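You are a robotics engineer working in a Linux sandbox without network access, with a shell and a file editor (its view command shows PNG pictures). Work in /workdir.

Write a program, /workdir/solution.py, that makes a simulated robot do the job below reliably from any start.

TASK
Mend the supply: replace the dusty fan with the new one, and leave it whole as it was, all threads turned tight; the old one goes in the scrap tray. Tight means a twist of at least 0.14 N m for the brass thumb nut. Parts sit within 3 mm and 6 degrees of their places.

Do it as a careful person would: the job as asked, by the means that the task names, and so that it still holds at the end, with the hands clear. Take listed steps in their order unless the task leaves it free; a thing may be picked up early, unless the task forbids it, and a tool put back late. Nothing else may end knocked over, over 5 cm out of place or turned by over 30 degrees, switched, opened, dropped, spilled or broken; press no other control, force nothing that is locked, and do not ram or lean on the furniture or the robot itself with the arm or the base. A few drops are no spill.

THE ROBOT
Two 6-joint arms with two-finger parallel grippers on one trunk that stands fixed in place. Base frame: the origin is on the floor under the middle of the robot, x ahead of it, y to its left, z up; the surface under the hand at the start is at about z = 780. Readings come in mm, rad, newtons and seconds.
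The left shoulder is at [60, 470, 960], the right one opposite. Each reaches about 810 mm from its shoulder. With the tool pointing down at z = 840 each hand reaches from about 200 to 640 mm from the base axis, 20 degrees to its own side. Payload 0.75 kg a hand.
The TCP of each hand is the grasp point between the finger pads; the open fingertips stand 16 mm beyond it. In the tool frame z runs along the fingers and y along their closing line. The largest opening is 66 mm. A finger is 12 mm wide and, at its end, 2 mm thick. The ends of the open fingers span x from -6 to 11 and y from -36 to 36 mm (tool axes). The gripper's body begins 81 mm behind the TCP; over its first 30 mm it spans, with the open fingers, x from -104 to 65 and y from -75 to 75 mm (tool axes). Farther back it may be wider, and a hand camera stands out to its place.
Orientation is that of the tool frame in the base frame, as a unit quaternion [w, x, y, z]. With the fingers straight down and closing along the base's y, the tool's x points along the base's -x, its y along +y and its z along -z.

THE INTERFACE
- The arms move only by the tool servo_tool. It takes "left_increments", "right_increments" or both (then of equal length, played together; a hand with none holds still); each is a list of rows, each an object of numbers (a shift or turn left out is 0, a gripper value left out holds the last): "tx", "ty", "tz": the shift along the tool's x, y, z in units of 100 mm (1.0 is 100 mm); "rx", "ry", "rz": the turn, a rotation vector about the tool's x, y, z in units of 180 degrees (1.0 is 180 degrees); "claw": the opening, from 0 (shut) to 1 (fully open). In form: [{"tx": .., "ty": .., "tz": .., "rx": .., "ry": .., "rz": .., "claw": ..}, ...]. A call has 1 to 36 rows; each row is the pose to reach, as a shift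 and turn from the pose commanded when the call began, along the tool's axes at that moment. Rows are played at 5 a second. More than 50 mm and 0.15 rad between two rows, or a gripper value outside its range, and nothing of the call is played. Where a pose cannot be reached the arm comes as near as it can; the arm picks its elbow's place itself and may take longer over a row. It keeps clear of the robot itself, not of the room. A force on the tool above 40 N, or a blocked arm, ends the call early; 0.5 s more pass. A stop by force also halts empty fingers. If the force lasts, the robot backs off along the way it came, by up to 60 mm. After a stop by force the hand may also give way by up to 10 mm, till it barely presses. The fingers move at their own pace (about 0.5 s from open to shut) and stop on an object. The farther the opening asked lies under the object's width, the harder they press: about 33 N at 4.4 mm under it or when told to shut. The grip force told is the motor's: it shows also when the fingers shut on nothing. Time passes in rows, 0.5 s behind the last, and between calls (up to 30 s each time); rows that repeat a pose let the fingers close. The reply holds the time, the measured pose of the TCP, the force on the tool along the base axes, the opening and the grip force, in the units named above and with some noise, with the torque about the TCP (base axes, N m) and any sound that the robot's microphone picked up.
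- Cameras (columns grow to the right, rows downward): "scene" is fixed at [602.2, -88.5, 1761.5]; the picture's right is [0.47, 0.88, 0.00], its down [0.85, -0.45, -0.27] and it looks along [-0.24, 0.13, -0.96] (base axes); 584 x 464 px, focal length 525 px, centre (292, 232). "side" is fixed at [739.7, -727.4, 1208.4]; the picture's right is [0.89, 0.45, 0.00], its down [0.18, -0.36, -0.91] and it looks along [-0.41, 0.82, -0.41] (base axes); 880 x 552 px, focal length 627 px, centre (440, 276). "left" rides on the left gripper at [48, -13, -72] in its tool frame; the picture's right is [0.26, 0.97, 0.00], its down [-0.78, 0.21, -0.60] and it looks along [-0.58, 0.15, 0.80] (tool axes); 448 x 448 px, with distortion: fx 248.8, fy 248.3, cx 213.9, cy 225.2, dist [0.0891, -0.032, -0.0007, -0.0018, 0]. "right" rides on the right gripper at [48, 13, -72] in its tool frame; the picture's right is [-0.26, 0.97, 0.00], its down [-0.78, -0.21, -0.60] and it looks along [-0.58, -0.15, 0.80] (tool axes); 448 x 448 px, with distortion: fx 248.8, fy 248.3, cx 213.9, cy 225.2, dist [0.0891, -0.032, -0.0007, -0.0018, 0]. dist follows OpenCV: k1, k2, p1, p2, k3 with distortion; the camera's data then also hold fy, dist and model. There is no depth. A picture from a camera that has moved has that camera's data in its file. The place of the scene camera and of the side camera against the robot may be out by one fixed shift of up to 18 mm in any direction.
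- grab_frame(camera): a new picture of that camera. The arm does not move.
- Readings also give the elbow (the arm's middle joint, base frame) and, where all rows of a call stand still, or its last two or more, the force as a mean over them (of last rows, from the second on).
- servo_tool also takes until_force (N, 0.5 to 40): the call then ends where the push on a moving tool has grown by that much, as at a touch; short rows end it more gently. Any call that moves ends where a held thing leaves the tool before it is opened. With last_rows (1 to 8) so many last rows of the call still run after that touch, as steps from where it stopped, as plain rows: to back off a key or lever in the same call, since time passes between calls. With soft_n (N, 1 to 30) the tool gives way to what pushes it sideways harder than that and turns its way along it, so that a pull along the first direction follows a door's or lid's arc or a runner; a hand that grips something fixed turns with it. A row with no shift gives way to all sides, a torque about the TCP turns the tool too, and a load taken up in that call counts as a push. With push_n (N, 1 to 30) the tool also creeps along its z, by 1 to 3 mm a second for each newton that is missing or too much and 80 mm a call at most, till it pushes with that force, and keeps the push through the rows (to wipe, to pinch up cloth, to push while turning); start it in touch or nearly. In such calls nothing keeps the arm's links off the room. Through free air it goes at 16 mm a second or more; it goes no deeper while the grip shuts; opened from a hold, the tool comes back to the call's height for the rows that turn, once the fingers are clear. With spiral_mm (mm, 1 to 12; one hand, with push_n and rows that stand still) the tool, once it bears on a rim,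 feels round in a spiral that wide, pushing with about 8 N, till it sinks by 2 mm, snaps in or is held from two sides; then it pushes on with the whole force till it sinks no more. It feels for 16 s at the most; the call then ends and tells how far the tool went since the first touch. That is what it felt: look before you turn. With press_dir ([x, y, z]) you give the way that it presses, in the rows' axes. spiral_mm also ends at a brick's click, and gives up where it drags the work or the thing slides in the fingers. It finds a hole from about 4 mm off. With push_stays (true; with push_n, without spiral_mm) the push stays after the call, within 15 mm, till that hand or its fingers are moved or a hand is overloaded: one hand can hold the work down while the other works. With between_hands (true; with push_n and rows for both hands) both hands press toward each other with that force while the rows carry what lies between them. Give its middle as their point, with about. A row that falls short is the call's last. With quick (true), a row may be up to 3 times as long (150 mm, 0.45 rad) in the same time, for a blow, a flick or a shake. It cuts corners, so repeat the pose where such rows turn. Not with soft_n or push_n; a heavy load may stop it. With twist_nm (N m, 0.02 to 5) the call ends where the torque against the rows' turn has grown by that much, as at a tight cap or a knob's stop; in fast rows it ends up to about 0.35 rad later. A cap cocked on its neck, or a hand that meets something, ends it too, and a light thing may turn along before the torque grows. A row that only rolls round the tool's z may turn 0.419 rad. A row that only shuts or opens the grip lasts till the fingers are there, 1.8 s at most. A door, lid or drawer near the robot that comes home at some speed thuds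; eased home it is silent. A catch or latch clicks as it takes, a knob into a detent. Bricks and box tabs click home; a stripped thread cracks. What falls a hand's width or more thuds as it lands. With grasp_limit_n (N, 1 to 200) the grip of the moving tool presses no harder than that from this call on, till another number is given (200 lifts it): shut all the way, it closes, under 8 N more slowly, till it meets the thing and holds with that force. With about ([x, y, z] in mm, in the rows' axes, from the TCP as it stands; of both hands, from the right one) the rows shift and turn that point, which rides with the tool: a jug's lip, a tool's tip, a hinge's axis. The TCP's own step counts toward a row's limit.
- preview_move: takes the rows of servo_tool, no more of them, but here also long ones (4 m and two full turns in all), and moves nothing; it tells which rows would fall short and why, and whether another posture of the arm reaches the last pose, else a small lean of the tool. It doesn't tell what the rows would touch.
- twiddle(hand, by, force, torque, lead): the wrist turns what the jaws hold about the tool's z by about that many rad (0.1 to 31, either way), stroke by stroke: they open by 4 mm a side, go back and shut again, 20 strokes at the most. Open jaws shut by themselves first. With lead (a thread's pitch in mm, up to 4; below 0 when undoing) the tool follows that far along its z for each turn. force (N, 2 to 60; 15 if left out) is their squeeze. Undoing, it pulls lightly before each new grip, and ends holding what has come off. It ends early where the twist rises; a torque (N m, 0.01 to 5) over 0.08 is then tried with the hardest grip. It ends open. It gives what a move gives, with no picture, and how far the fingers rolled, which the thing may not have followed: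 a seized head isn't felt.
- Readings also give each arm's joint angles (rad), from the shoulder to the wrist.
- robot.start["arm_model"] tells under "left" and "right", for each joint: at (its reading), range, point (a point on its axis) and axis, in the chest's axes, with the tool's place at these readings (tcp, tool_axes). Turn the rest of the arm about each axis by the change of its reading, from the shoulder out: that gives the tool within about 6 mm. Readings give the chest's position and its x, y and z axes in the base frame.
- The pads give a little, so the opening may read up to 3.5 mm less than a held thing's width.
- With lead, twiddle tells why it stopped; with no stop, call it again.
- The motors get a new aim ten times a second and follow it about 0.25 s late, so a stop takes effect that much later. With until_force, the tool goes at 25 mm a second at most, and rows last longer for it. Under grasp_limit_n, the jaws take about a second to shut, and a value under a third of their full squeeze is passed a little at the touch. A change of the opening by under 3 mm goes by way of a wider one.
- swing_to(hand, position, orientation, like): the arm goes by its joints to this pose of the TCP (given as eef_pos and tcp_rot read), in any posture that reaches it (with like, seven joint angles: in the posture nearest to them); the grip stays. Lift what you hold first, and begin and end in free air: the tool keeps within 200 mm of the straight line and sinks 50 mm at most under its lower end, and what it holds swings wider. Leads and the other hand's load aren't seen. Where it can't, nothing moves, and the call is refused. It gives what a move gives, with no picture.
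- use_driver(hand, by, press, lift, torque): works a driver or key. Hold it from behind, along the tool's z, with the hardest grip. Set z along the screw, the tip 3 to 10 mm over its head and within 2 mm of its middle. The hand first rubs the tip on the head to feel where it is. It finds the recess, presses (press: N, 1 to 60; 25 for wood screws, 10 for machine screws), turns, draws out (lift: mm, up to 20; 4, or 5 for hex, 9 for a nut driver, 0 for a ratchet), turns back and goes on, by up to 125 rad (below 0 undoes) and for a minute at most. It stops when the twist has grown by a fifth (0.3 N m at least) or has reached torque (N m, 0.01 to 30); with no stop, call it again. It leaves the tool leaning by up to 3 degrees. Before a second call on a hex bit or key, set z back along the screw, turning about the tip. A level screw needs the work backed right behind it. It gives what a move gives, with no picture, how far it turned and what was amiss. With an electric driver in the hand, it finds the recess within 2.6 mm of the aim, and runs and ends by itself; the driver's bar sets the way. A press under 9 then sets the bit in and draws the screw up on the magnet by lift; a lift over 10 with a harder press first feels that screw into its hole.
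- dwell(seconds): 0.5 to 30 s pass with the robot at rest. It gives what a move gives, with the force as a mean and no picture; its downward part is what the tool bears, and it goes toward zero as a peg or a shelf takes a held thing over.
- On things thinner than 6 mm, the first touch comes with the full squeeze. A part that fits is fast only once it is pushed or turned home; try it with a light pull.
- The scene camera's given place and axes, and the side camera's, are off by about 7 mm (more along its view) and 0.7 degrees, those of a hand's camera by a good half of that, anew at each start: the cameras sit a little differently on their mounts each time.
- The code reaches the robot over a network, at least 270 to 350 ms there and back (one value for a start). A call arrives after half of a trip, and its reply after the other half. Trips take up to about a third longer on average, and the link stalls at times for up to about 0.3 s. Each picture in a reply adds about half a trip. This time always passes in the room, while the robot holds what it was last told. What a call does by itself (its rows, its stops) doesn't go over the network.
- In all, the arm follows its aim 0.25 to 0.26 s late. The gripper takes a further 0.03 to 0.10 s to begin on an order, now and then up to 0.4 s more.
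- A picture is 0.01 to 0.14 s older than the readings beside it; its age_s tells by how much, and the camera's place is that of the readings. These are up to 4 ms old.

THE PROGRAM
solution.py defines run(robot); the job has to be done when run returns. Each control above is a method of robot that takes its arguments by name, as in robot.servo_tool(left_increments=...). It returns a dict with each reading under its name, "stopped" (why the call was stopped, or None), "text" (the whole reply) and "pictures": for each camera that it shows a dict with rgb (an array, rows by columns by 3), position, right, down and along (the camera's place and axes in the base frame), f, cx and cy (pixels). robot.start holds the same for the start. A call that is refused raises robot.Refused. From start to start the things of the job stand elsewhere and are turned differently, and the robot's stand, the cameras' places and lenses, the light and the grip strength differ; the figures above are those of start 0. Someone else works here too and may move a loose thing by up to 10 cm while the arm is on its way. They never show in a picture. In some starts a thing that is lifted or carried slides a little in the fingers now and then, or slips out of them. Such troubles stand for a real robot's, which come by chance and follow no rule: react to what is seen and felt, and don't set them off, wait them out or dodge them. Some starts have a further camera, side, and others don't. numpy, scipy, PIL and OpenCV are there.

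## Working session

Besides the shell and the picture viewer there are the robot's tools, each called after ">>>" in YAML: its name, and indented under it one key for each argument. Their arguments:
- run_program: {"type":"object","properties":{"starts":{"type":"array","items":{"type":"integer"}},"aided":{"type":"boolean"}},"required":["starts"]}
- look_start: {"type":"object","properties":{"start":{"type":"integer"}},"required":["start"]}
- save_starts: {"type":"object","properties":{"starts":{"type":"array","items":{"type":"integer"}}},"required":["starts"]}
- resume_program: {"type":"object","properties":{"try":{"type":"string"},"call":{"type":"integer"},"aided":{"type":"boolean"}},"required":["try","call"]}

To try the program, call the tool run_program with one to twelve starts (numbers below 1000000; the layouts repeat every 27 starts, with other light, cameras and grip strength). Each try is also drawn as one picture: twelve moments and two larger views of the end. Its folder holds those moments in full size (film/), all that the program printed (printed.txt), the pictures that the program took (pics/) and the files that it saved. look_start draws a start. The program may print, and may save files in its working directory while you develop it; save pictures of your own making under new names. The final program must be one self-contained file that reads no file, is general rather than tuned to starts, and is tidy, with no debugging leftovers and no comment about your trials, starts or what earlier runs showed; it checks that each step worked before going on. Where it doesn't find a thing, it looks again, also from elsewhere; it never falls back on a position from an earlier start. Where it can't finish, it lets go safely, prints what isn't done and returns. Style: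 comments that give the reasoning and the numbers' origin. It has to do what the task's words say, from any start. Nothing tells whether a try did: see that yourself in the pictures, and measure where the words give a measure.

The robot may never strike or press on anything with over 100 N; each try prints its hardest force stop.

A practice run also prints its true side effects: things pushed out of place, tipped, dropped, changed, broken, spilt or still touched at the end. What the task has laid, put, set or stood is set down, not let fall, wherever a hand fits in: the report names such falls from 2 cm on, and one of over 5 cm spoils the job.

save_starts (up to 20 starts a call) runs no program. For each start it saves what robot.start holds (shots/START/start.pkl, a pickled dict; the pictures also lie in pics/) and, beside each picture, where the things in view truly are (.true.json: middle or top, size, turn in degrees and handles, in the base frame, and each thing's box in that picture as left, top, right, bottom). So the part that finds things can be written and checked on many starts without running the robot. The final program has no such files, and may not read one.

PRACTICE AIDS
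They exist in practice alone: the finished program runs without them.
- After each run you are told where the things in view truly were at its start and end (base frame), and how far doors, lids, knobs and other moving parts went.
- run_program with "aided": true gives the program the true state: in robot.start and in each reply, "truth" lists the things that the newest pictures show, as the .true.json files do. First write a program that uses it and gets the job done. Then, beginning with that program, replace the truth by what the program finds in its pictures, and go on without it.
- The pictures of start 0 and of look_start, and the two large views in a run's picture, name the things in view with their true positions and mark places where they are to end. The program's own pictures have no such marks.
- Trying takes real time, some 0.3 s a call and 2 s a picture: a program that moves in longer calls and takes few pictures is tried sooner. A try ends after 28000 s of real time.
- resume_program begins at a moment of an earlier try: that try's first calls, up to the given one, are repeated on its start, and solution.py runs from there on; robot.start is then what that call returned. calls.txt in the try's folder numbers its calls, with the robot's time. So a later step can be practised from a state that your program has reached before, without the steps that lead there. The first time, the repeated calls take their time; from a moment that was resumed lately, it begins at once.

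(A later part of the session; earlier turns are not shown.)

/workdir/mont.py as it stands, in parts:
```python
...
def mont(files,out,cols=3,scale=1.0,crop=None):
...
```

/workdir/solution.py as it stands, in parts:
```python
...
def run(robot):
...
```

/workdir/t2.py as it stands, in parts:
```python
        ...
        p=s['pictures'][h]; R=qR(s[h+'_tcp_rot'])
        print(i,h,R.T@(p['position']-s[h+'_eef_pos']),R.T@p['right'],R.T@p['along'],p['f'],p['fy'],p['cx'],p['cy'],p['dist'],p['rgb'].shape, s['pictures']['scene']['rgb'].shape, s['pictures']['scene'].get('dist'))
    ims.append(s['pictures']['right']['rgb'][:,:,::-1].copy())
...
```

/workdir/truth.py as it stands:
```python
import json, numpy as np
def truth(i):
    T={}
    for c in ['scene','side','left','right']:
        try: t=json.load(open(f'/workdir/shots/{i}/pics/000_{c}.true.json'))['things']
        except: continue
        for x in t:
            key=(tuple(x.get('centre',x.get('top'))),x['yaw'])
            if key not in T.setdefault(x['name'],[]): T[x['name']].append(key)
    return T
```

View /workdir/v/m.png

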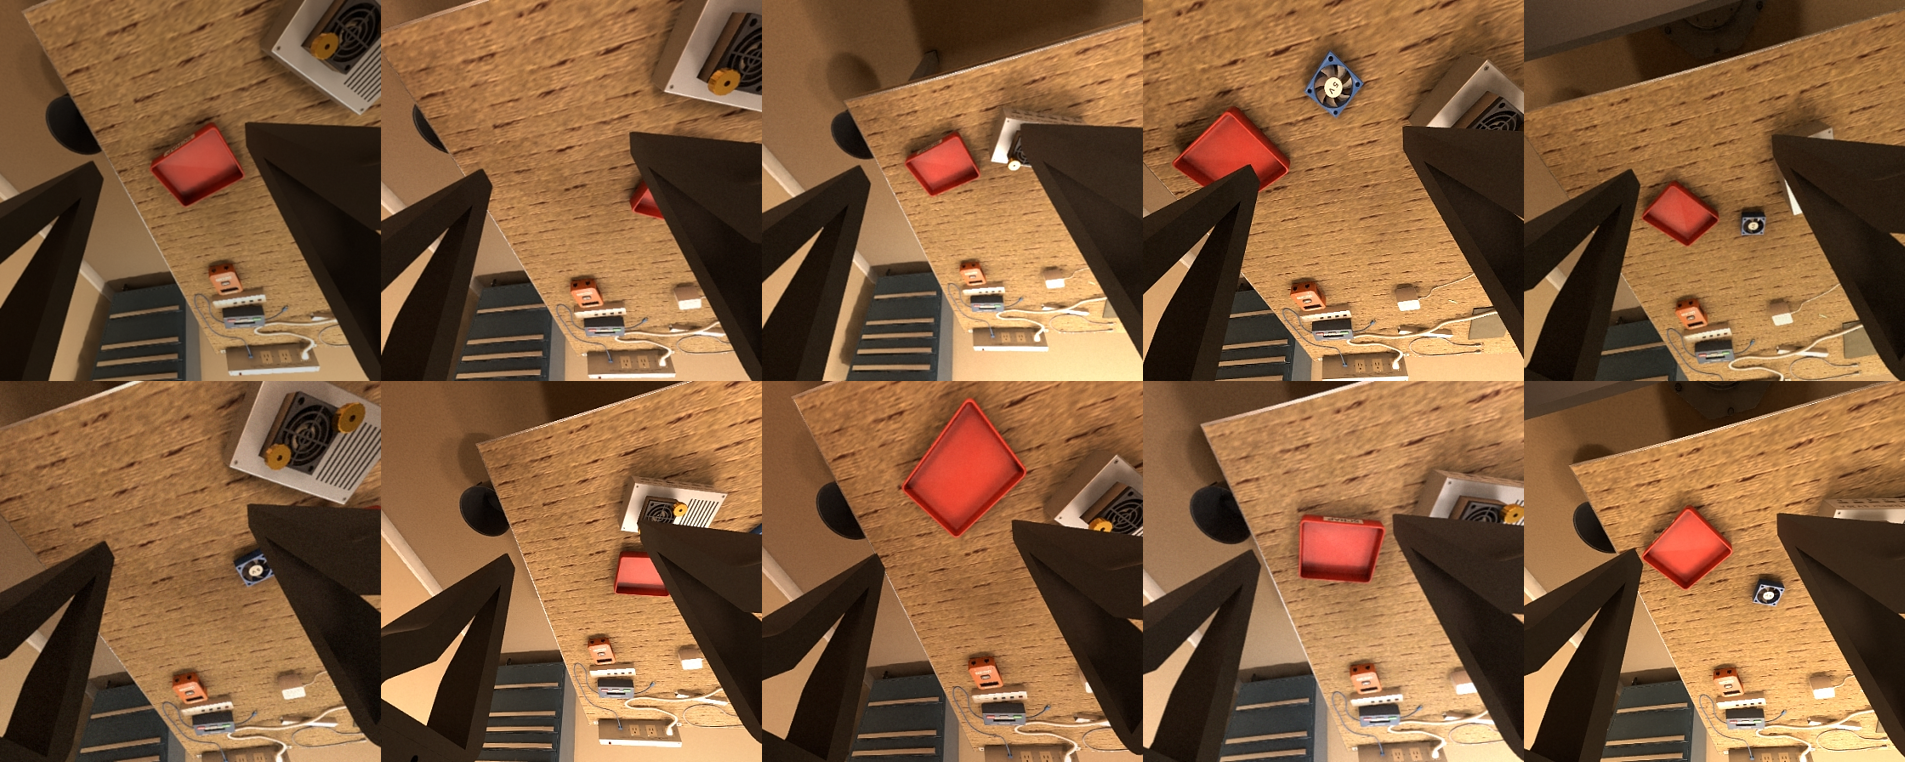

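```bash
cd /workdir; cat > t3.py <<'E'
import pickle,cv2,numpy as np,mont
ims=[]
for i,h in ((12,'right'),(36,'right'),(12,'left')):
    s=pickle.load(open(f'shots/{i}/start.pkl','rb'))
    im=(255*(s['pictures'][h]['rgb'][:,:,::-1]/255.)**0.5).astype('u1')
    for x0,y0 in (((20,170),(270,125)) if h=='right' else ((20,135),(260,180))):
        c=cv2.resize(im[y0:y0+120,x0:x0+120],None,fx=5,fy=5,interpolation=cv2.INTER_CUBIC)
        for k in range(0,120,10):
            cv2.putText(c,str(x0+k),(k*5,10),0,.35,(0,255,0)); cv2.putText(c,str(y0+k),(0,k*5+5),0,.35,(0,255,0))
            for j in range(0,120,10): cv2.circle(c,(k*5+2,j*5+2),1,(0,255,0))
        ims.append(c)
mont.mont([ims[0],ims[2],ims[4],ims[1],ims[3],ims[5]],'v/m.png',3,1)
E
python3 t3.py
```

```text
(no output)
```

View /workdir/v/m.png

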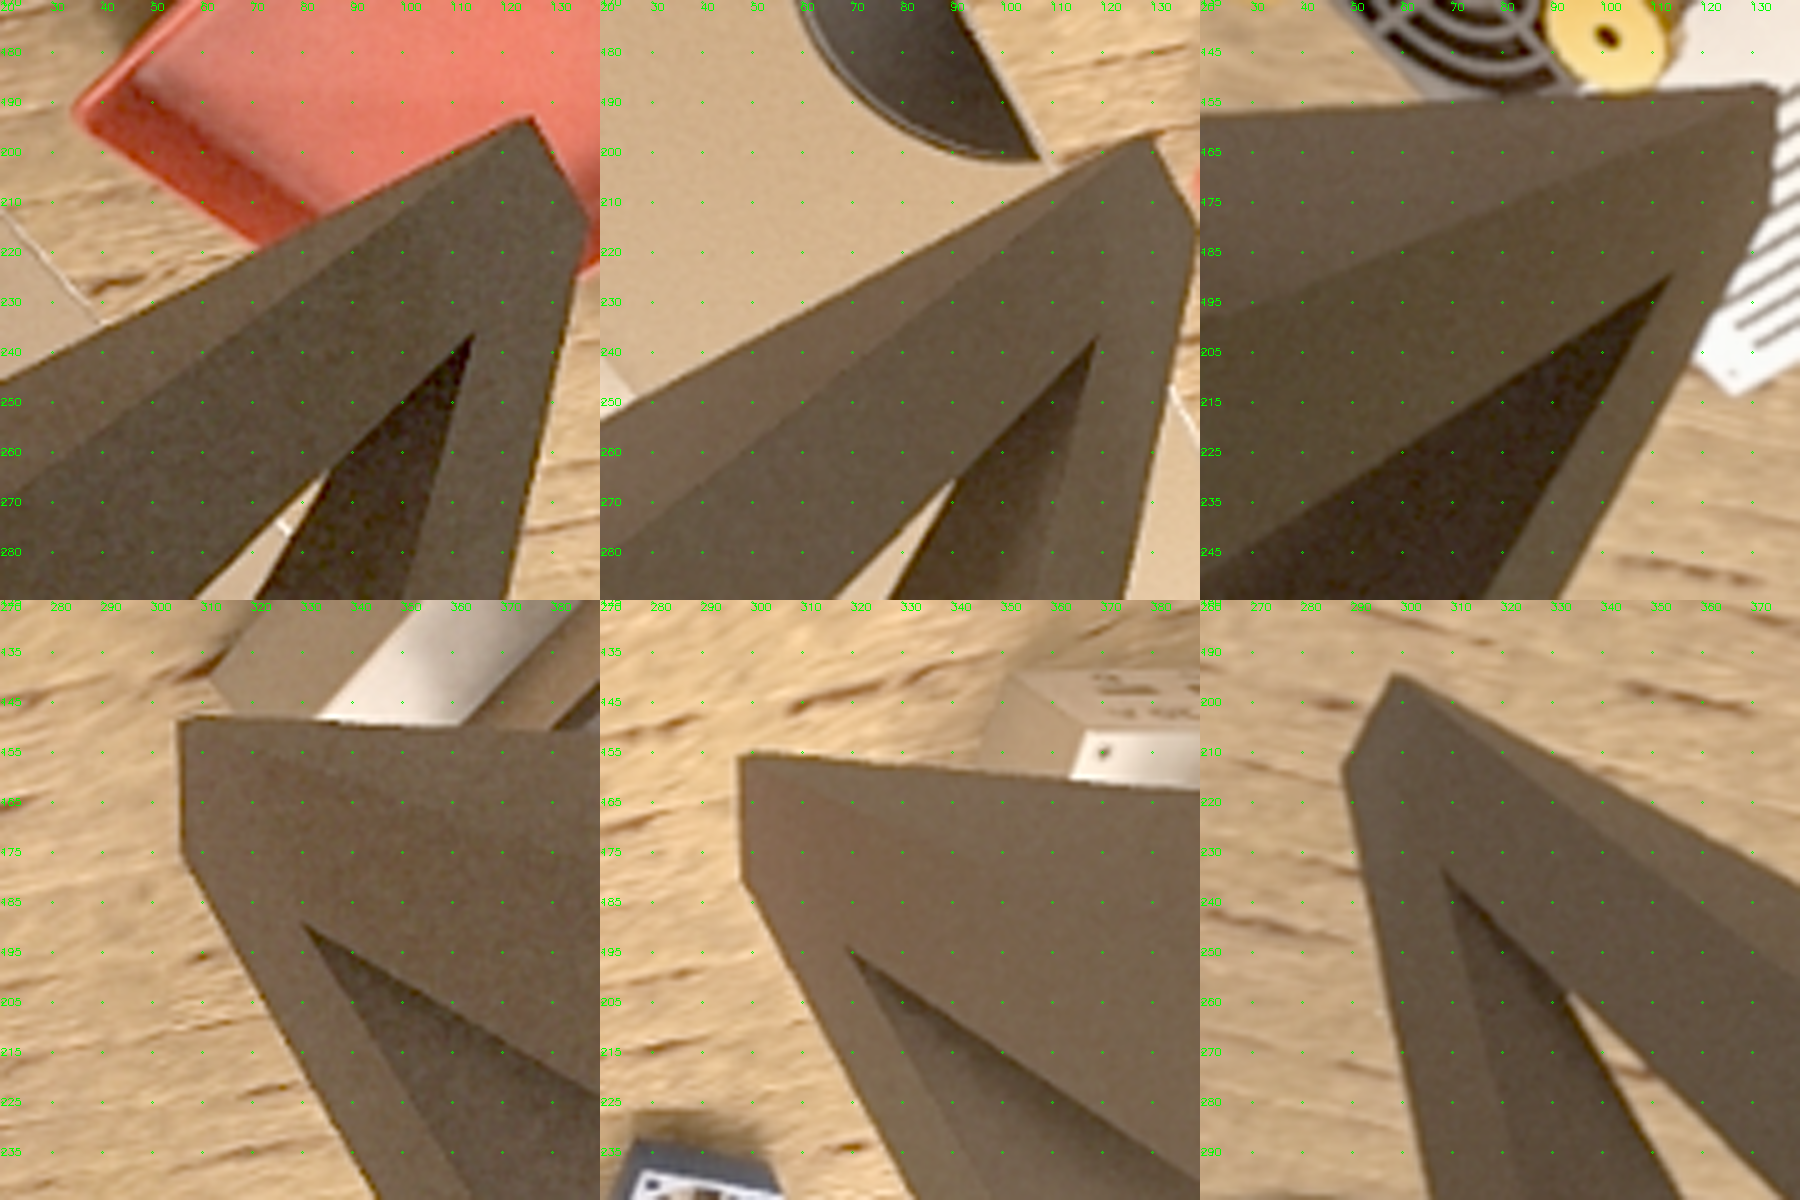

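```bash
cd /workdir; cat > src/a_head.py <<'E'
import cv2
import numpy as np
from scipy.spatial.transform import Rotation


# ---------------------------------------------------------------------------------------------
# Rigid motions.  Poses are 4 x 4 matrices, lengths are in mm.
# ---------------------------------------------------------------------------------------------

def pose(R=None, p=(0, 0, 0)):
    T = np.eye(4)
    if R is not None:
        T[:3, :3] = R
    T[:3, 3] = p
    return T


def shift(x, y, z):
    return pose(None, (x, y, z))


def rot(vector):
    return cv2.Rodrigues(np.asarray(vector, float))[0]


def rotvec(R):
    return Rotation.from_matrix(R[:3, :3]).as_rotvec()


def flat(x, y, z, yaw):
    """Pose of a thing that lies level, turned by yaw (rad) about the vertical."""
    return pose(rot((0, 0, yaw)), (x, y, z))


def inv(T):
    return pose(T[:3, :3].T, -T[:3, :3].T @ T[:3, 3])


def apply(T, points):
    return np.asarray(points, float) @ T[:3, :3].T + T[:3, 3]


def small(T):
    """The six numbers (shift, rotation vector) of a pose."""
    return np.concatenate([T[:3, 3], rotvec(T)])


def from_small(v):
    return pose(rot(v[3:]), v[:3])


def yaw_of(T):
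    return np.arctan2(T[1, 0], T[0, 0])


def tilt_of(T):
    """Angle (degrees) between a pose's z and the z of the frame that it is given in."""
    return np.degrees(np.arccos(np.clip(T[2, 2], -1, 1)))


def wrap(angle, period=2 * np.pi):
    return (angle + period / 2) % period - period / 2


def norm(v):
    return float(np.linalg.norm(v))


def unit(v):
    v = np.asarray(v, float)
    return v / np.maximum(np.linalg.norm(v, axis=-1, keepdims=True), 1e-9)

E
cat > src/b_edges.py <<'E'

# ---------------------------------------------------------------------------------------------
# Pictures, and fitting the known edges of a thing to them
# ---------------------------------------------------------------------------------------------

class View:
    """One picture with its lens, and the camera's pose as the robot gives it."""

    def __init__(self, picture):
        self.rgb = np.asarray(picture["rgb"], np.float32) / 255
        self.height, self.width = self.rgb.shape[:2]
        self.f = np.array([picture["f"], picture.get("fy") or picture["f"]], float)
        self.centre = np.array([picture["cx"], picture["cy"]], float) - 0.5
        dist = picture.get("dist")
        self.dist = np.zeros(5) if dist is None else np.asarray(dist, float)
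        u, _, vt = np.linalg.svd(np.stack([picture[k] for k in ("right", "down", "along")], 1))
        self.given = pose(u @ vt, picture["position"])

    def project(self, points):
        """Pixels of points given in the camera's frame; far outside for what cannot be seen."""
        z = points[..., 2]
        x, y = points[..., 0] / np.maximum(z, 1), points[..., 1] / np.maximum(z, 1)
        k1, k2, p1, p2, k3 = self.dist
        r2 = np.minimum(x * x + y * y, 2.2)     # the lens formula folds back beyond the picture
        gain = 1 + r2 * (k1 + r2 * (k2 + r2 * k3))
        return self.centre + self.f * np.stack([x * gain + 2 * p1 * x * y + p2 * (r2 + 2 * x * x),
                                                y * gain + 2 * p2 * x * y + p1 * (r2 + 2 * y * y)], -1)

    def inside(self, pixels, margin=1.0):
        return np.all((pixels >= margin) & (pixels <= [self.width - 1 - margin, self.height - 1 - margin]), -1)

    def sample(self, pixels, image=None):
        """Colours at an array of pixels whose last axis is (column, row)."""
        image = self.rgb if image is None else image
        grid = np.clip(pixels, -1e4, 1e4).astype(np.float32).reshape(pixels.shape[0], -1, 2)
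        values = cv2.remap(image, grid, None, cv2.INTER_LINEAR, borderMode=cv2.BORDER_REPLICATE)
        return values.reshape(pixels.shape[:-1] + image.shape[2:])

    def mask(self, solids):
        """The pixels covered by convex solids, each given by points in the camera's frame."""
        covered = np.zeros((self.height, self.width), np.uint8)
        for points in solids:
            hull = cv2.convexHull(np.clip(self.project(points), -3000, 3000).round().astype(np.int32))
            cv2.fillConvexPoly(covered, hull, 1)
        return covered


# How the colour changes across an edge, towards its normal, as weights of red, green and blue.
ANY = np.zeros(3)
LIGHTER = np.ones(3) / np.sqrt(3)
BLUER = unit([-1, 0, 1])


class Edges:
    """Points on a thing's edges, each with the edge's direction, its normal and its contrast."""

    def __init__(self):
        self.points, self.along, self.across, self.contrast = (np.zeros((0, 3)) for _ in range(4))
        self.group = np.zeros(0, "U8")

    def add(self, group, points, along, across, contrast):
        for name, new in (("points", points), ("along", along), ("across", across), ("contrast", contrast)):
            setattr(self, name, np.vstack([getattr(self, name), np.broadcast_to(new, points.shape)]))
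        self.group = np.append(self.group, [group] * len(points))
        return self

    def line(self, group, a, b, across, contrast, step):
        a, b = np.asarray(a, float), np.asarray(b, float)
        count = max(1, round(norm(b - a) / step))
        part = (np.arange(count)[:, None] + 0.5) / count
        return self.add(group, a + part * (b - a), unit(b - a), across, contrast)

    def circle(self, group, centre, radius, contrast, count):
        angle = (np.arange(count) + 0.5) * 2 * np.pi / count
        out = np.stack([np.cos(angle), np.sin(angle), 0 * angle], 1)
        return self.add(group, centre + radius * out, np.cross([0, 0, 1], out), out, contrast)

    def rectangle(self, group, centre, half_x, half_y, contrast, step, corner=0.0):
        x, y = np.eye(3)[:2]
        for out, along, far, half in ((x, y, half_x, half_y), (y, x, half_y, half_x)):
            for side in (-1, 1):
                middle = centre + side * far * out
                self.line(group, middle - (half - corner) * along, middle + (half - corner) * along,
                          side * out, contrast, step)
        return self

    def where(self, keep):
        part = Edges()
        for name in vars(part):
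            setattr(part, name, getattr(self, name)[keep])
        return part

    def in_picture(self, view, T):
        """Pixels and unit normals in the picture, for the thing at T in the camera's frame."""
        points = apply(T, self.points)
        pixels = view.project(points)
        along = unit(view.project(points + 0.1 * self.along @ T[:3, :3].T) - pixels)
        across = view.project(points + 0.1 * self.across @ T[:3, :3].T) - pixels
        normals = along[:, ::-1] * [1, -1]
        return pixels, normals * np.where(np.sum(normals * across, 1) < 0, -1, 1)[:, None]

    def visible(self, view, T, hidden=None):
        pixels = view.project(apply(T, self.points))
        keep = view.inside(pixels, 3)
        if hidden is not None:
            keep &= view.sample(pixels, hidden.astype(np.float32)) < 0.01
        return self.where(keep)


def edge_strength(view, edges, pixels, normals, offsets):
    """How well the picture shows each edge, at some offsets (px) along the edge's normal."""
    along = normals[:, ::-1] * [1, -1]
    grid = (pixels[:, None, None, None] + offsets[:, None, None, None] * normals[:, None, None, None]
            + np.array([-0.75, 0.75])[:, None, None] * normals[:, None, None, None]
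            + np.array([-1.0, 0, 1])[:, None] * along[:, None, None, None])
    colours = view.sample(grid)
    step = colours[:, :, 1].mean(2) - colours[:, :, 0].mean(2)
    drift = colours[:, :, :, 2].mean(2) - colours[:, :, :, 0].mean(2)
    signed = np.einsum("nsc,nc->ns", step, edges.contrast)
    strength = np.where(edges.contrast.any(1)[:, None], signed, np.linalg.norm(step, axis=2))
    # An edge that runs across the expected one, such as the wood's grain, counts for less.
    return strength - 0.5 * np.linalg.norm(drift, axis=2), strength


def match_edges(view, edges, T, reach, least=0.02):
    """For each point the best edge within reach (px): its pixel, the normal, and if there is one."""
    pixels, normals = edges.in_picture(view, T)
    offsets = np.arange(-reach - 0.5, reach + 0.75, 0.5)
    quality, strength = edge_strength(view, edges, pixels, normals, offsets)
    before, middle, after = strength[:, :-2], strength[:, 1:-1], strength[:, 2:]
    peaks = (middle >= before) & (middle > after) & (quality[:, 1:-1] > least)
    score = np.where(peaks, np.sqrt(np.abs(quality[:, 1:-1])) / (1 + (offsets[1:-1] / reach) ** 2), 0)
    best = score.argmax(1)
    a, b, c = (v[np.arange(len(best)), best] for v in (before, middle, after))
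    offset = offsets[1:-1][best] + 0.25 * (a - c) / np.minimum(a - 2 * b + c, -1e-6)
    return pixels + offset[:, None] * normals, normals, score.max(1) > 0


class Fit:
    """A fitted pose in the camera's frame, with what speaks for it."""

    def __init__(self, T, edges, agrees, spread):
        self.T, self.edges, self.agrees, self.spread = T, edges, agrees, spread
        self.count = int(agrees.sum())

    def share(self, *groups):
        """The part of the visible points (of these groups) that lie on an edge in the picture."""
        chosen = np.isin(self.edges.group, groups) if groups else np.ones(len(self.agrees), bool)
        return float(self.agrees[chosen].mean()) if chosen.sum() >= 4 else 0.0


def fit_edges(view, edges, T, sigma, hidden=None, reaches=(4, 3, 2, 1.5), prior=None):
    """Moves the pose T till the edges lie on those in the picture.

    sigma (six numbers, mm and degrees, in the thing's own axes) is how far the pose may be from
    the prior; it holds the directions that the visible edges leave open."""
    prior = T if prior is None else prior
    weight = 1 / (np.asarray(sigma, float) * [1, 1, 1, np.pi / 180, np.pi / 180, np.pi / 180]) ** 2
    nudges = [from_small(v) for v in np.eye(6) * 1e-4]
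    information = np.diag(weight)
    for reach in reaches:
        seen = edges.visible(view, T, hidden)
        if len(seen.points) < 8:
            return Fit(T, seen, np.zeros(len(seen.points), bool), np.linalg.inv(information))
        targets, normals, found = match_edges(view, seen, T, reach)

        def misses(candidate):
            return np.sum((view.project(apply(candidate, seen.points)) - targets) * normals, 1)

        for _ in range(4):
            miss = misses(T)
            slopes = np.stack([misses(T @ nudge) - miss for nudge in nudges], 1) / 1e-4
            # Neighbouring points share their errors, so each counts as good to 1 px only.
            trust = found / (1 + (miss / (0.3 * reach)) ** 2)
            information = slopes.T @ (trust[:, None] * slopes) + np.diag(weight)
            T = T @ from_small(-np.linalg.solve(information,
                                                slopes.T @ (trust * miss) + weight * small(inv(prior) @ T)))
    return Fit(T, seen, found & (np.abs(misses(T)) < 0.8), np.linalg.inv(information))


def slide_edges(view, edges, T, reach, hidden=None, turns=(0,)):
    """Coarse search: shifts the thing across the line of sight by up to reach (px) and turns it
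    about its own z (degrees), to where most of its edges meet one in the picture."""
    blurred = cv2.GaussianBlur(view.rgb, (0, 0), 0.9)
    gradient = np.stack([cv2.Sobel(blurred, cv2.CV_32F, *d, scale=1 / 8) for d in ((1, 0), (0, 1))], 2)
    if hidden is not None:
        gradient[hidden > 0] = 0
    gradient = np.pad(gradient, ((reach, reach), (reach, reach), (0, 0), (0, 0)))
    size = 2 * reach + 1
    best = (-1, T)
    for turn in turns:
        turned = T @ flat(0, 0, 0, np.radians(turn))
        seen = edges.visible(view, turned)
        if len(seen.points) < 8:
            continue
        pixels, normals = seen.in_picture(view, turned)
        votes = np.zeros((size, size), np.float32)
        for (u, v), n, contrast in zip(pixels.round().astype(int), normals.astype(np.float32), seen.contrast):
            patch = gradient[v:v + size, u:u + size]
            across = patch[:, :, 0] * n[0] + patch[:, :, 1] * n[1]
            along = np.linalg.norm(patch[:, :, 0] * n[1] - patch[:, :, 1] * n[0], axis=2)
            strength = across @ contrast.astype(np.float32) if contrast.any() else np.linalg.norm(across, axis=2)
            votes += np.clip((strength - along) / (np.abs(strength) + 0.02), 0, 1)
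        v, u = np.unravel_index(votes.argmax(), votes.shape)
        if votes.max() > best[0]:
            middle = apply(turned, seen.points).mean(0)
            rates = np.stack([view.project(middle + d) - view.project(middle) for d in np.eye(3)[:2]], 1)
            best = (votes.max(), shift(*np.linalg.solve(rates, [u - reach, v - reach]), 0) @ turned)
    return best[1]

E
cat > dev.py <<'E'
import glob,pickle,cv2,numpy as np,mont
from truth import truth
np.set_printoptions(precision=2,suppress=True,linewidth=200)
def load(upto='y'):
    src=''.join(open(f).read() for f in sorted(glob.glob('/workdir/src/*.py')) if f.split('/')[-1][0]<=upto)
    g={}; exec(compile(src,'src','exec'),g); return g
globals().update({k:v for k,v in load().items() if not k.startswith('__')})
def start(i): return pickle.load(open(f'/workdir/shots/{i}/start.pkl','rb'))
def draw(view,fits,s=2,gamma=0.8,box=None):
    im=cv2.resize((255*view.rgb[:,:,::-1]**gamma).astype('u1'),None,fx=s,fy=s,interpolation=cv2.INTER_CUBIC)
    for f in fits:
        if f is None: continue
        for p,ok in zip(view.project(apply(f.T,f.edges.points)),f.agrees):
            cv2.circle(im,tuple((((p+.5)*s-.5)*16).round().astype(int)),14,(0,255,0) if ok else (0,0,255),-1,cv2.LINE_AA,4)
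    if box: im=im[box[1]*s:box[3]*s,box[0]*s:box[2]*s]
    return im
def deg(v): return np.r_[v[:3],np.degrees(v[3:])]
def rectify(view,T,x0,x1,y0,y1,s=8,z=0,gamma=1):
    X,Y=np.meshgrid(np.arange(x0,x1,1/s),np.arange(y1,y0,-1/s))
    q=view.project(apply(T,np.stack([X,Y,0*X+z],-1))).astype('f4')
    im=cv2.remap((255*view.rgb[:,:,::-1]**gamma).astype('u1'),q,None,cv2.INTER_CUBIC)
    st=5 if s>=10 else 10
    for x in range(-200,201,st):
        cv2.line(im,(int((x-x0)*s),0),(int((x-x0)*s),10),(0,255,0)); cv2.putText(im,str(x),(int((x-x0)*s),22),0,.4,(0,255,0))
        cv2.line(im,(0,int((y1-x)*s)),(10,int((y1-x)*s)),(0,255,0)); cv2.putText(im,str(x),(12,int((y1-x)*s)),0,.4,(0,255,0))
    return im
E
cat > t4.py <<'E'
from dev import *
from scipy.optimize import least_squares
def mount(h):
    a=np.radians(15)*(1 if h=='right' else -1)
    R=rot((0,0,a))@np.array([[0,-.8,-.6],[1,0,0],[0,-.6,.8]])
    return pose(R,(50*np.cos(a),50*np.sin(a),-72))
print(mount('right'))
v=View(start(12)['pictures']['right'])
M=mount('right')
K=np.array([[v.f[0],0,v.centre[0]],[0,v.f[1],v.centre[1]],[0,0,1]])
for uv,y in (((126,193),-33),((137,213),-33),((121,289),-33),((20,262),-33),((305,149),33),((305,174),33),((345,244),33),((389,175),33)):
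    d=M[:3,:3]@np.r_[cv2.undistortPoints(np.array([[uv]],float),K,v.dist).ravel(),1]
    print(M[:3,3]+d*(y-M[1,3])/d[1])
def model(p,gap):
    xa,xb,zt,kb,t0,ka,kt,dg=p
    e=Edges()
    for s in (-1,1):
        y=s*(gap/2+dg)
        e.line('tip',(xa-1,y,zt),(xb+1,y,zt),(0,0,1),LIGHTER,0.8)
        e.line('back',(xb-kb*2,y,zt-2),(xb-kb*30,y,zt-30),(-1,0,0),LIGHTER,1.5)
        e.line('front',(xa+ka*2,y+s*(t0+kt*2),zt-2),(xa+ka*24,y+s*(t0+kt*24),zt-24),(1,0,0),LIGHTER,1.3)
    return e
for uv,s in (((20,246),-1),((389,150),1)):
    d=M[:3,:3]@np.r_[cv2.undistortPoints(np.array([[uv]],float),K,v.dist).ravel(),1]
    for y in (36,40,44,48): print(y,M[:3,3]+d*(s*y-M[1,3])/d[1])
E
python3 t4.py
```

```text
[[ -0.26  -0.77  -0.58  48.3 ]
 [  0.97  -0.21  -0.16  12.94]
 [  0.    -0.6    0.8  -72.  ]
 [  0.     0.     0.     1.  ]]
[  9.43 -33.    14.7 ]
[ -0.31 -33.    14.58]
[ -7.62 -33.   -18.93]
[ 22.96 -33.   -35.75]
[13.77 33.    4.56]
[ 4.56 33.    5.73]
[  1.34  33.   -26.19]
[ 25.93  33.   -38.26]
36 [ 23.56 -36.   -30.81]
40 [ 21.54 -40.   -27.45]
44 [ 19.52 -44.   -24.08]
48 [ 17.49 -48.   -20.72]
36 [ 26.5   36.   -32.11]
40 [ 22.72  40.   -25.19]
44 [ 18.94  44.   -18.27]
48 [ 15.16  48.   -11.35]
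```

```bash
cd /workdir; cat > t4.py <<'E'
from dev import *
from scipy.optimize import least_squares
def mount(h):
    a=np.radians(15)*(1 if h=='right' else -1)
    R=rot((0,0,a))@np.array([[0,-.8,-.6],[1,0,0],[0,-.6,.8]])
    return pose(R,(50*np.cos(a),50*np.sin(a),-72))
def model(p,gap):
    xa,xb,zt,kb,t0,ka,kt,dg=p
    e=Edges()
    for s in (-1,1):
        y=s*(gap/2+dg)
        def L(g,a,b,n,c):
            a,b=np.array(a,float),np.array(b,float); e.add(g,a+(np.arange(c)[:,None]+.5)/c*(b-a),unit(b-a),n,LIGHTER)
        L('tip',(xa-1,y,zt),(xb+1,y,zt),(0,0,1),10)
        L('back',(xb-kb*2,y,zt-2),(xb-kb*36,y,zt-36),(-1,0,0),20)
        L('front',(xa+ka*2,y+s*(t0+kt*2),zt-2),(xa+ka*30,y+s*(t0+kt*30),zt-30),(1,0,0),20)
    return e
p=np.array([7,-3,16,0.2,1,0.33,0.2,0.])
data=[]
for i in range(40):
    s=start(i)
    for h in ('left','right'): data.append([View(s['pictures'][h]),h,s[h+'_finger_gap'],inv(mount(h))])
ims=[]
for it in range(4):
    obs=[]
    for d in data:
        v,h,gap,T=d; e=model(p,gap)
        if it==0: T=slide_edges(v,e,T,24)
        f=fit_edges(v,e,T,(5,5,5,.5,.5,.5),reaches=(14,10,6,3,2) if it==0 else (4,2,1.5))
        d[3]=f.T
        t,n,ok=match_edges(v,e,f.T,4 if it==0 else 2)
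        obs.append((t,n,ok&v.inside(t,3)))
        if it==3 and len(ims)<6: ims.append(draw(v,[f],1,0.6))
    # Gauss-Newton with all poses
    def res(pp,d,o,T): 
        return np.sum((d[0].project(apply(T,model(pp,d[2]).points))-o[0])*o[1],1)*o[2]
    for k in range(4):
        H=np.eye(8)*1e-3; H[7,7]=1e3; g=np.zeros(8); keep=[]
        for d,o in zip(data,obs):
            r=res(p,d,o,d[3]); w=1/(1+(r/.5)**2)/.5**2/4
            Jp=np.stack([res(p+1e-4*x,d,o,d[3])-r for x in np.eye(8)],1)/1e-4
            Jt=np.stack([res(p,d,o,from_small(1e-5*x)@d[3])-r for x in np.eye(6)],1)/1e-5
            W=np.diag(1/np.array([3,3,4,.007,.007,.007])**2); x=small(d[3]@mount(d[1]))
            A=Jt.T@(w[:,None]*Jt)+W; B=Jt.T@(w[:,None]*Jp); b=Jt.T@(w*r)+W@x
            H+=Jp.T@(w[:,None]*Jp)-B.T@np.linalg.solve(A,B); g+=Jp.T@(w*r)-B.T@np.linalg.solve(A,b); keep.append((A,B,b,r))
        dp=-np.linalg.solve(H,g); p=p+dp
        for d,(A,B,b,r) in zip(data,keep): d[3]=from_small(-np.linalg.solve(A,b+B@dp))@d[3]
    print(p.round(3).tolist(),np.sqrt(np.diag(np.linalg.inv(H))),np.median(np.abs(np.concatenate([k[3] for k in keep]))))
X=np.array([deg(small(d[3]@mount(d[1]))) for d in data])
print(X[0::2].mean(0),X[1::2].mean(0),X.std(0)); print(X[:12])
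mont.mont(ims,'v/m.png',3,1)
E
time python3 t4.py
```

```text
[8.702, -1.705, 16.447, 0.195, -1.252, 0.246, 0.335, -0.025] [0.39 0.39 0.42 0.   0.28 0.   0.01 0.03] 0.12450545767689039
[9.018, -1.692, 16.447, 0.193, -1.983, 0.235, 0.356, -0.041] [0.4  0.39 0.42 0.   0.31 0.   0.01 0.03] 0.10834023897331231
[9.117, -1.672, 16.425, 0.191, -2.284, 0.237, 0.349, -0.054] [0.4  0.39 0.42 0.   0.32 0.   0.01 0.03] 0.11583068243076737
[9.209, -1.649, 16.391, 0.189, -2.545, 0.239, 0.343, -0.065] [0.4  0.39 0.42 0.   0.32 0.   0.01 0.03] 0.11959465309865502
[-0.48 -0.02 -0.65 -0.1   0.2   0.48] [ 0.27 -0.12  0.42 -0.13 -0.17 -0.45] [2.42 2.15 3.89 0.2  0.26 0.64]
[[-5.07  3.73 -5.1  -0.18  0.23  0.77]
 [-3.75 -0.46 -6.32  0.26 -0.59 -0.33]
 [-1.88 -3.02 -4.35  0.21  0.28  0.55]
 [ 2.46  1.51  8.44 -0.44  0.18 -0.36]
 [-1.3   2.94  1.32 -0.23  0.12  0.3 ]
 [ 1.85 -1.73  3.71 -0.04 -0.01 -0.61]
 [-1.93 -1.3  -4.89  0.47  0.39 -0.56]
 [-0.3  -1.59  3.06 -0.1  -0.23 -0.46]
 [ 1.33 -1.99 -3.56 -0.    0.34  0.5 ]
 [-1.6   1.75 -3.24 -0.03 -0.4  -0.6 ]
 [ 1.53  0.63 -4.46 -0.14  0.53  0.38]
 [ 0.88 -2.31  2.05  0.21 -0.22  0.28]]
real	0m11.212s
user	0m10.661s
sys	0m0.531s
```

View /workdir/v/m.png

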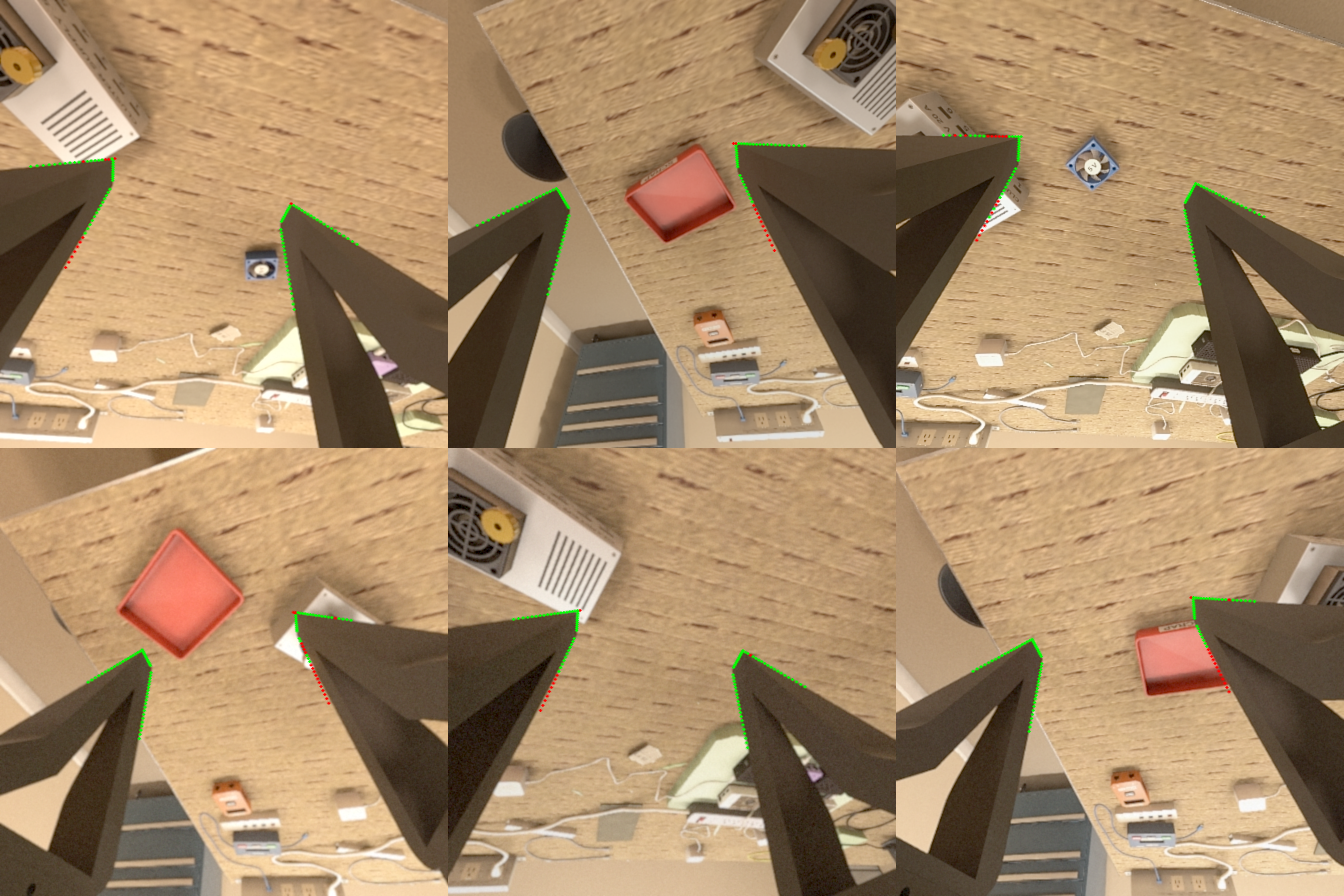

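```bash
cd /workdir; python3 - <<'E'
s=open('t4.py').read()
s=s.replace("xa,xb,zt,kb,t0,ka,kt,dg=p","xa,xb,zt,kb,t0,ka,kt,dg,ky,dz,dy=p")
s=s.replace("L('tip',(xa-1,y,zt),(xb+1,y,zt)","L('tip',(xa-1,y+s*dy*.8,zt+dz*.8),(xb+1,y-s*dy*.8,zt-dz*.8)")
s=s.replace("(xb-kb*2,y,zt-2),(xb-kb*36,y,zt-36)","(xb-kb*2,y-s*dy+s*ky*2,zt-2-dz),(xb-kb*36,y-s*dy+s*ky*36,zt-36-dz)")
s=s.replace("p=np.array([7,-3,16,0.2,1,0.33,0.2,0.])","p=np.array([7,-2,16,0.25,1,0.28,0.3,0.,0.06,0,0])")
s=s.replace("np.eye(8)","np.eye(11)").replace("np.zeros(8)","np.zeros(11)")
open('t4.py','w').write(s)
E
time python3 t4.py
```

```text
[8.291, -1.508, 15.348, 0.338, 1.511, 0.22, 0.401, -0.025, 0.092, 0.306, 0.129] [0.4  0.39 0.42 0.01 0.39 0.   0.01 0.03 0.   0.12 0.04] 0.07981029825416841
[8.278, -1.519, 15.268, 0.344, 1.588, 0.216, 0.409, -0.049, 0.094, 0.271, 0.114] [0.41 0.39 0.42 0.01 0.42 0.   0.01 0.03 0.   0.12 0.04] 0.07401697477166869
[8.307, -1.483, 15.207, 0.344, 1.584, 0.216, 0.409, -0.072, 0.094, 0.271, 0.115] [0.41 0.39 0.42 0.01 0.42 0.   0.01 0.03 0.   0.12 0.04] 0.07265625999736877
[8.333, -1.449, 15.146, 0.344, 1.589, 0.216, 0.408, -0.095, 0.094, 0.27, 0.114] [0.41 0.39 0.42 0.01 0.42 0.   0.01 0.03 0.   0.12 0.04] 0.07311334573494457
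[-0.06 -0.06 -0.26 -0.01  0.03  0.04] [-0.09  0.07  0.25  0.    0.02  0.03] [2.45 2.16 4.56 0.17 0.15 0.3 ]
[[-4.66  3.97 -3.87  0.09  0.03  0.48]
 [-4.81 -1.02 -5.44  0.25 -0.14  0.21]
 [-1.06 -3.57 -3.25  0.3  -0.07  0.21]
 [ 2.25  1.79  9.75 -0.18  0.26  0.08]
 [-0.79  3.17  2.56  0.01 -0.1  -0.16]
 [ 1.7  -2.03  4.9   0.06  0.02 -0.26]
 [-1.71 -1.86 -3.9   0.49  0.33 -0.89]
 [-0.63 -1.96  4.15 -0.05 -0.13 -0.02]
 [ 1.78 -2.75 -2.61 -0.11  0.19  0.05]
 [-2.33  1.64 -2.22  0.09 -0.09 -0.07]
 [ 2.32  0.31 -3.45 -0.07  0.2  -0.12]
 [ 0.29 -2.72  3.2   0.28  0.03  0.69]]
real	0m11.977s
user	0m11.810s
sys	0m0.349s
```

```bash
cd /workdir
cat > src/c_models.py <<'E'

# ---------------------------------------------------------------------------------------------
# The things' shapes
# ---------------------------------------------------------------------------------------------

TABLE_Z = 780.0
LID_HEIGHT = 50.0
LID_HALF = (75.0, 43.0)
SEAT = np.array([25.0, 0.0, 0.0])
STUDS = np.array([[5.0, -20.0, 0.0], [45.0, 20.0, 0.0]])
STUD_HEIGHT = 35.0
HALF = 25.0
FAN_HEIGHT, GUARD_HEIGHT, NUT_HEIGHT = 20.0, 7.0, 14.0
NUT_RADIUS = 10.0


def box(x0, x1, y0, y1, z0, z1):
    return np.array([(x, y, z) for x in (x0, x1) for y in (y0, y1) for z in (z0, z1)], float)


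def drum(centre, radius, z0, z1):
    angle = np.arange(12) * np.pi / 6
    return np.array([(radius * np.cos(a), radius * np.sin(a), z) for a in angle for z in (z0, z1)]) + centre


def lid_edges():
    edges = Edges()
    for x in np.arange(-66, -23, 6):
        for side in (-1, 1):
            edges.line("slot", (x + side * 1.2, -26, 0), (x + side * 1.2, 26, 0), (side, 0, 0), LIGHTER, 6.5)
            edges.line("slot end", (x - 0.2, side * 28, 0), (x + 0.2, side * 28, 0), (0, side, 0), LIGHTER, 1)
    for x in (-70, 70):
        for y in (-38, 38):
            edges.circle("screw", (x, y, 0), 2.0, LIGHTER, 6)
    return edges.rectangle("outline", np.zeros(3), *LID_HALF, ANY, 2.5, corner=2)


LID = lid_edges()


def finger_edges(gap):
    """The three edges that outline each fingertip, in the tool's frame."""
    edges = Edges()
    for side in (-1, 1):
        def point(x, y, z):
            return np.array([x, side * (gap / 2 + y), z])
        edges.line("tip", point(7.3, 0.0, 15.4), point(-0.5, -0.15, 15.0), (0, 0, 1), LIGHTER, 0.8)
        edges.line("back", point(-2.17, 0.0, 12.95), point(-13.87, 3.2, -21.05), (-1, 0, 0), LIGHTER, 1.8)
        edges.line("front", point(8.74, 2.33, 13.2), point(14.79, 13.78, -14.8), (1, 0, 0), LIGHTER, 1.5)
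    return edges


def finger_solids(gap):
    """Each finger as a convex solid, 1 mm too large, up to where it leaves the picture."""
    solids = []
    for side in (-1, 1):
        tip = box(-2.5, 9.3, -1, 2.6, 16, 16)
        root = box(-23, 22.5, 4.5, 28, -45, -45)
        solids.append((np.vstack([tip, root]) + [0, gap / 2, 0]) * [1, side, 1])
    return solids


def nominal_mount(side):
    """The hand camera in the tool's frame: 50 mm off the axis, 15 degrees round it, 72 mm back."""
    turn = rot((0, 0, np.radians(15 if side == "right" else -15)))
    return pose(turn @ [[0, -0.8, -0.6], [1, 0, 0], [0, -0.6, 0.8]], turn @ [50, 0, -72])

E
cat > t5.py <<'E'
from dev import *
L=pickle.load(open('runs/003_start0/log.pkl','rb'))
def qR(q): return Rotation.from_quat([q[1],q[2],q[3],q[0]]).as_matrix()
S=flat(368,-54,830,np.radians(-134))
ims=[];TC=None
for k,r in enumerate(L):
    if 'right' not in r['pictures']: continue
    v=View(r['pictures']['right']); rd=L[k-1]; gap=rd['right_finger_gap']
    E=pose(qR(rd['right_tcp_rot']),rd['right_eef_pos'])
    fe=finger_edges(gap)
    if TC is None:
        TC=inv(nominal_mount('right'))
        TC=fit_edges(v,fe,slide_edges(v,fe,TC,24),(5,5,5,.3,.3,.3),reaches=(14,10,6,3,2,1.5),prior=TC).T
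    ff=fit_edges(v,fe,TC,(5,5,5,.3,.3,.3))
    T=TC@inv(E)@S
    fm=[apply(TC,s) for s in finger_solids(gap)]
    def hid(T): return v.mask(fm+[apply(T,box(-1,51,-26,26,0,28))]+[apply(T,drum(c,11,27,42)) for c in STUDS])
    T=slide_edges(v,LID,T,36,v.mask(fm),turns=(-3,0,3))
    f=fit_edges(v,LID,T,(20,20,20,5,5,5),hid(T),reaches=(3,3,2,2,1.5))
    true=S@inv(f.T)@TC
    print(gap,deg(small(inv(TC)@ff.T)),'| err',true[:3,3]-E[:3,3],np.degrees(rotvec(true[:3,:3]@E[:3,:3].T)),f.share('slot'),f.share('outline'),deg(np.sqrt(np.diag(f.spread))), deg(small(inv(E)@v.given@inv(nominal_mount('right')))))
    v.rgb[hid(f.T)>0]+=[0,0,.15]; v.rgb=v.rgb.clip(0,1)
    ims.append(draw(v,[f,ff],2,box=(0,0,448,300)))
mont.mont([ims[i] for i in (0,3,4,6)],'v/m.png',2,1)
E
python3 t5.py
```

```text
66.0 [ 0.01  0.   -0.   -0.01  0.08  0.01] | err [-7.83  9.57 -0.48] [-1.78 -3.   -0.98] 0.9765625 0.9207317073170732 [0.13 0.09 0.32 0.46 0.4  0.11] [ 0.05 -0.04 -0.58 -0.03  0.23 -0.22]
66.0 [ 0.    0.01 -0.01  0.01  0.05  0.02] | err [ 0.92  2.67 -0.91] [-0.16 -0.29 -1.07] 1.0 0.7769784172661871 [0.11 0.07 0.22 0.4  0.33 0.1 ] [ 0.05 -0.29 -0.8   0.01  0.27 -0.13]
66.0 [ 0.01  0.02 -0.06 -0.01  0.07  0.03] | err [-0.61  4.1  -1.03] [-1.01 -0.82 -1.  ] 1.0 0.7906976744186046 [0.11 0.06 0.16 0.3  0.25 0.09] [-0.3  -0.27 -0.68 -0.02  0.28 -0.19]
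66.0 [ 0.    0.01 -0.03 -0.    0.09  0.03] | err [-1.6   3.95 -1.21] [-1.16 -1.1  -1.58] 1.0 0.5648148148148148 [0.11 0.07 0.16 0.34 0.24 0.09] [-0.17 -0.28 -0.39  0.01  0.28 -0.13]
49.9 [ 0.15  0.08 -0.38 -0.01  0.04  0.  ] | err [ 0.57  2.2  -1.1 ] [-0.39 -0.38 -1.03] 1.0 0.7303370786516854 [0.1  0.06 0.16 0.4  0.23 0.1 ] [ 0.01 -0.05 -0.75 -0.02  0.24 -0.14]
32.9 [ 0.4   0.15 -1.    0.03 -0.01 -0.08] | err [ 0.7   2.23 -1.26] [-0.46 -0.28 -1.01] 1.0 0.7222222222222222 [0.1  0.07 0.16 0.41 0.22 0.1 ] [ 0.19 -0.22 -0.48 -0.01  0.17 -0.1 ]
20.0 [ 0.84  0.37 -2.1   0.17 -0.03 -0.13] | err [ 0.12  2.37 -1.21] [-0.58 -0.63 -1.02] 1.0 0.7474747474747475 [0.09 0.06 0.13 0.32 0.21 0.09] [ 0.13 -0.36 -0.53 -0.05  0.17 -0.17]
0.0 [-0.33 -0.16 -0.17  0.01 -0.01 -0.  ] | err [ 0.29  2.32 -1.3 ] [-0.54 -0.47 -1.03] 1.0 0.8260869565217391 [0.08 0.06 0.12 0.27 0.19 0.08] [ 0.18 -0.29 -0.41  0.    0.21 -0.16]
66.0 [-0.05 -0.02  0.08 -0.03  0.11  0.02] | err [-1.17  3.55 -0.83] [-1.04 -0.93 -1.41] 1.0 0.6057692307692307 [0.1  0.08 0.15 0.34 0.21 0.11] [ 0.09 -0.44 -1.04  0.01  0.2  -0.14]
```

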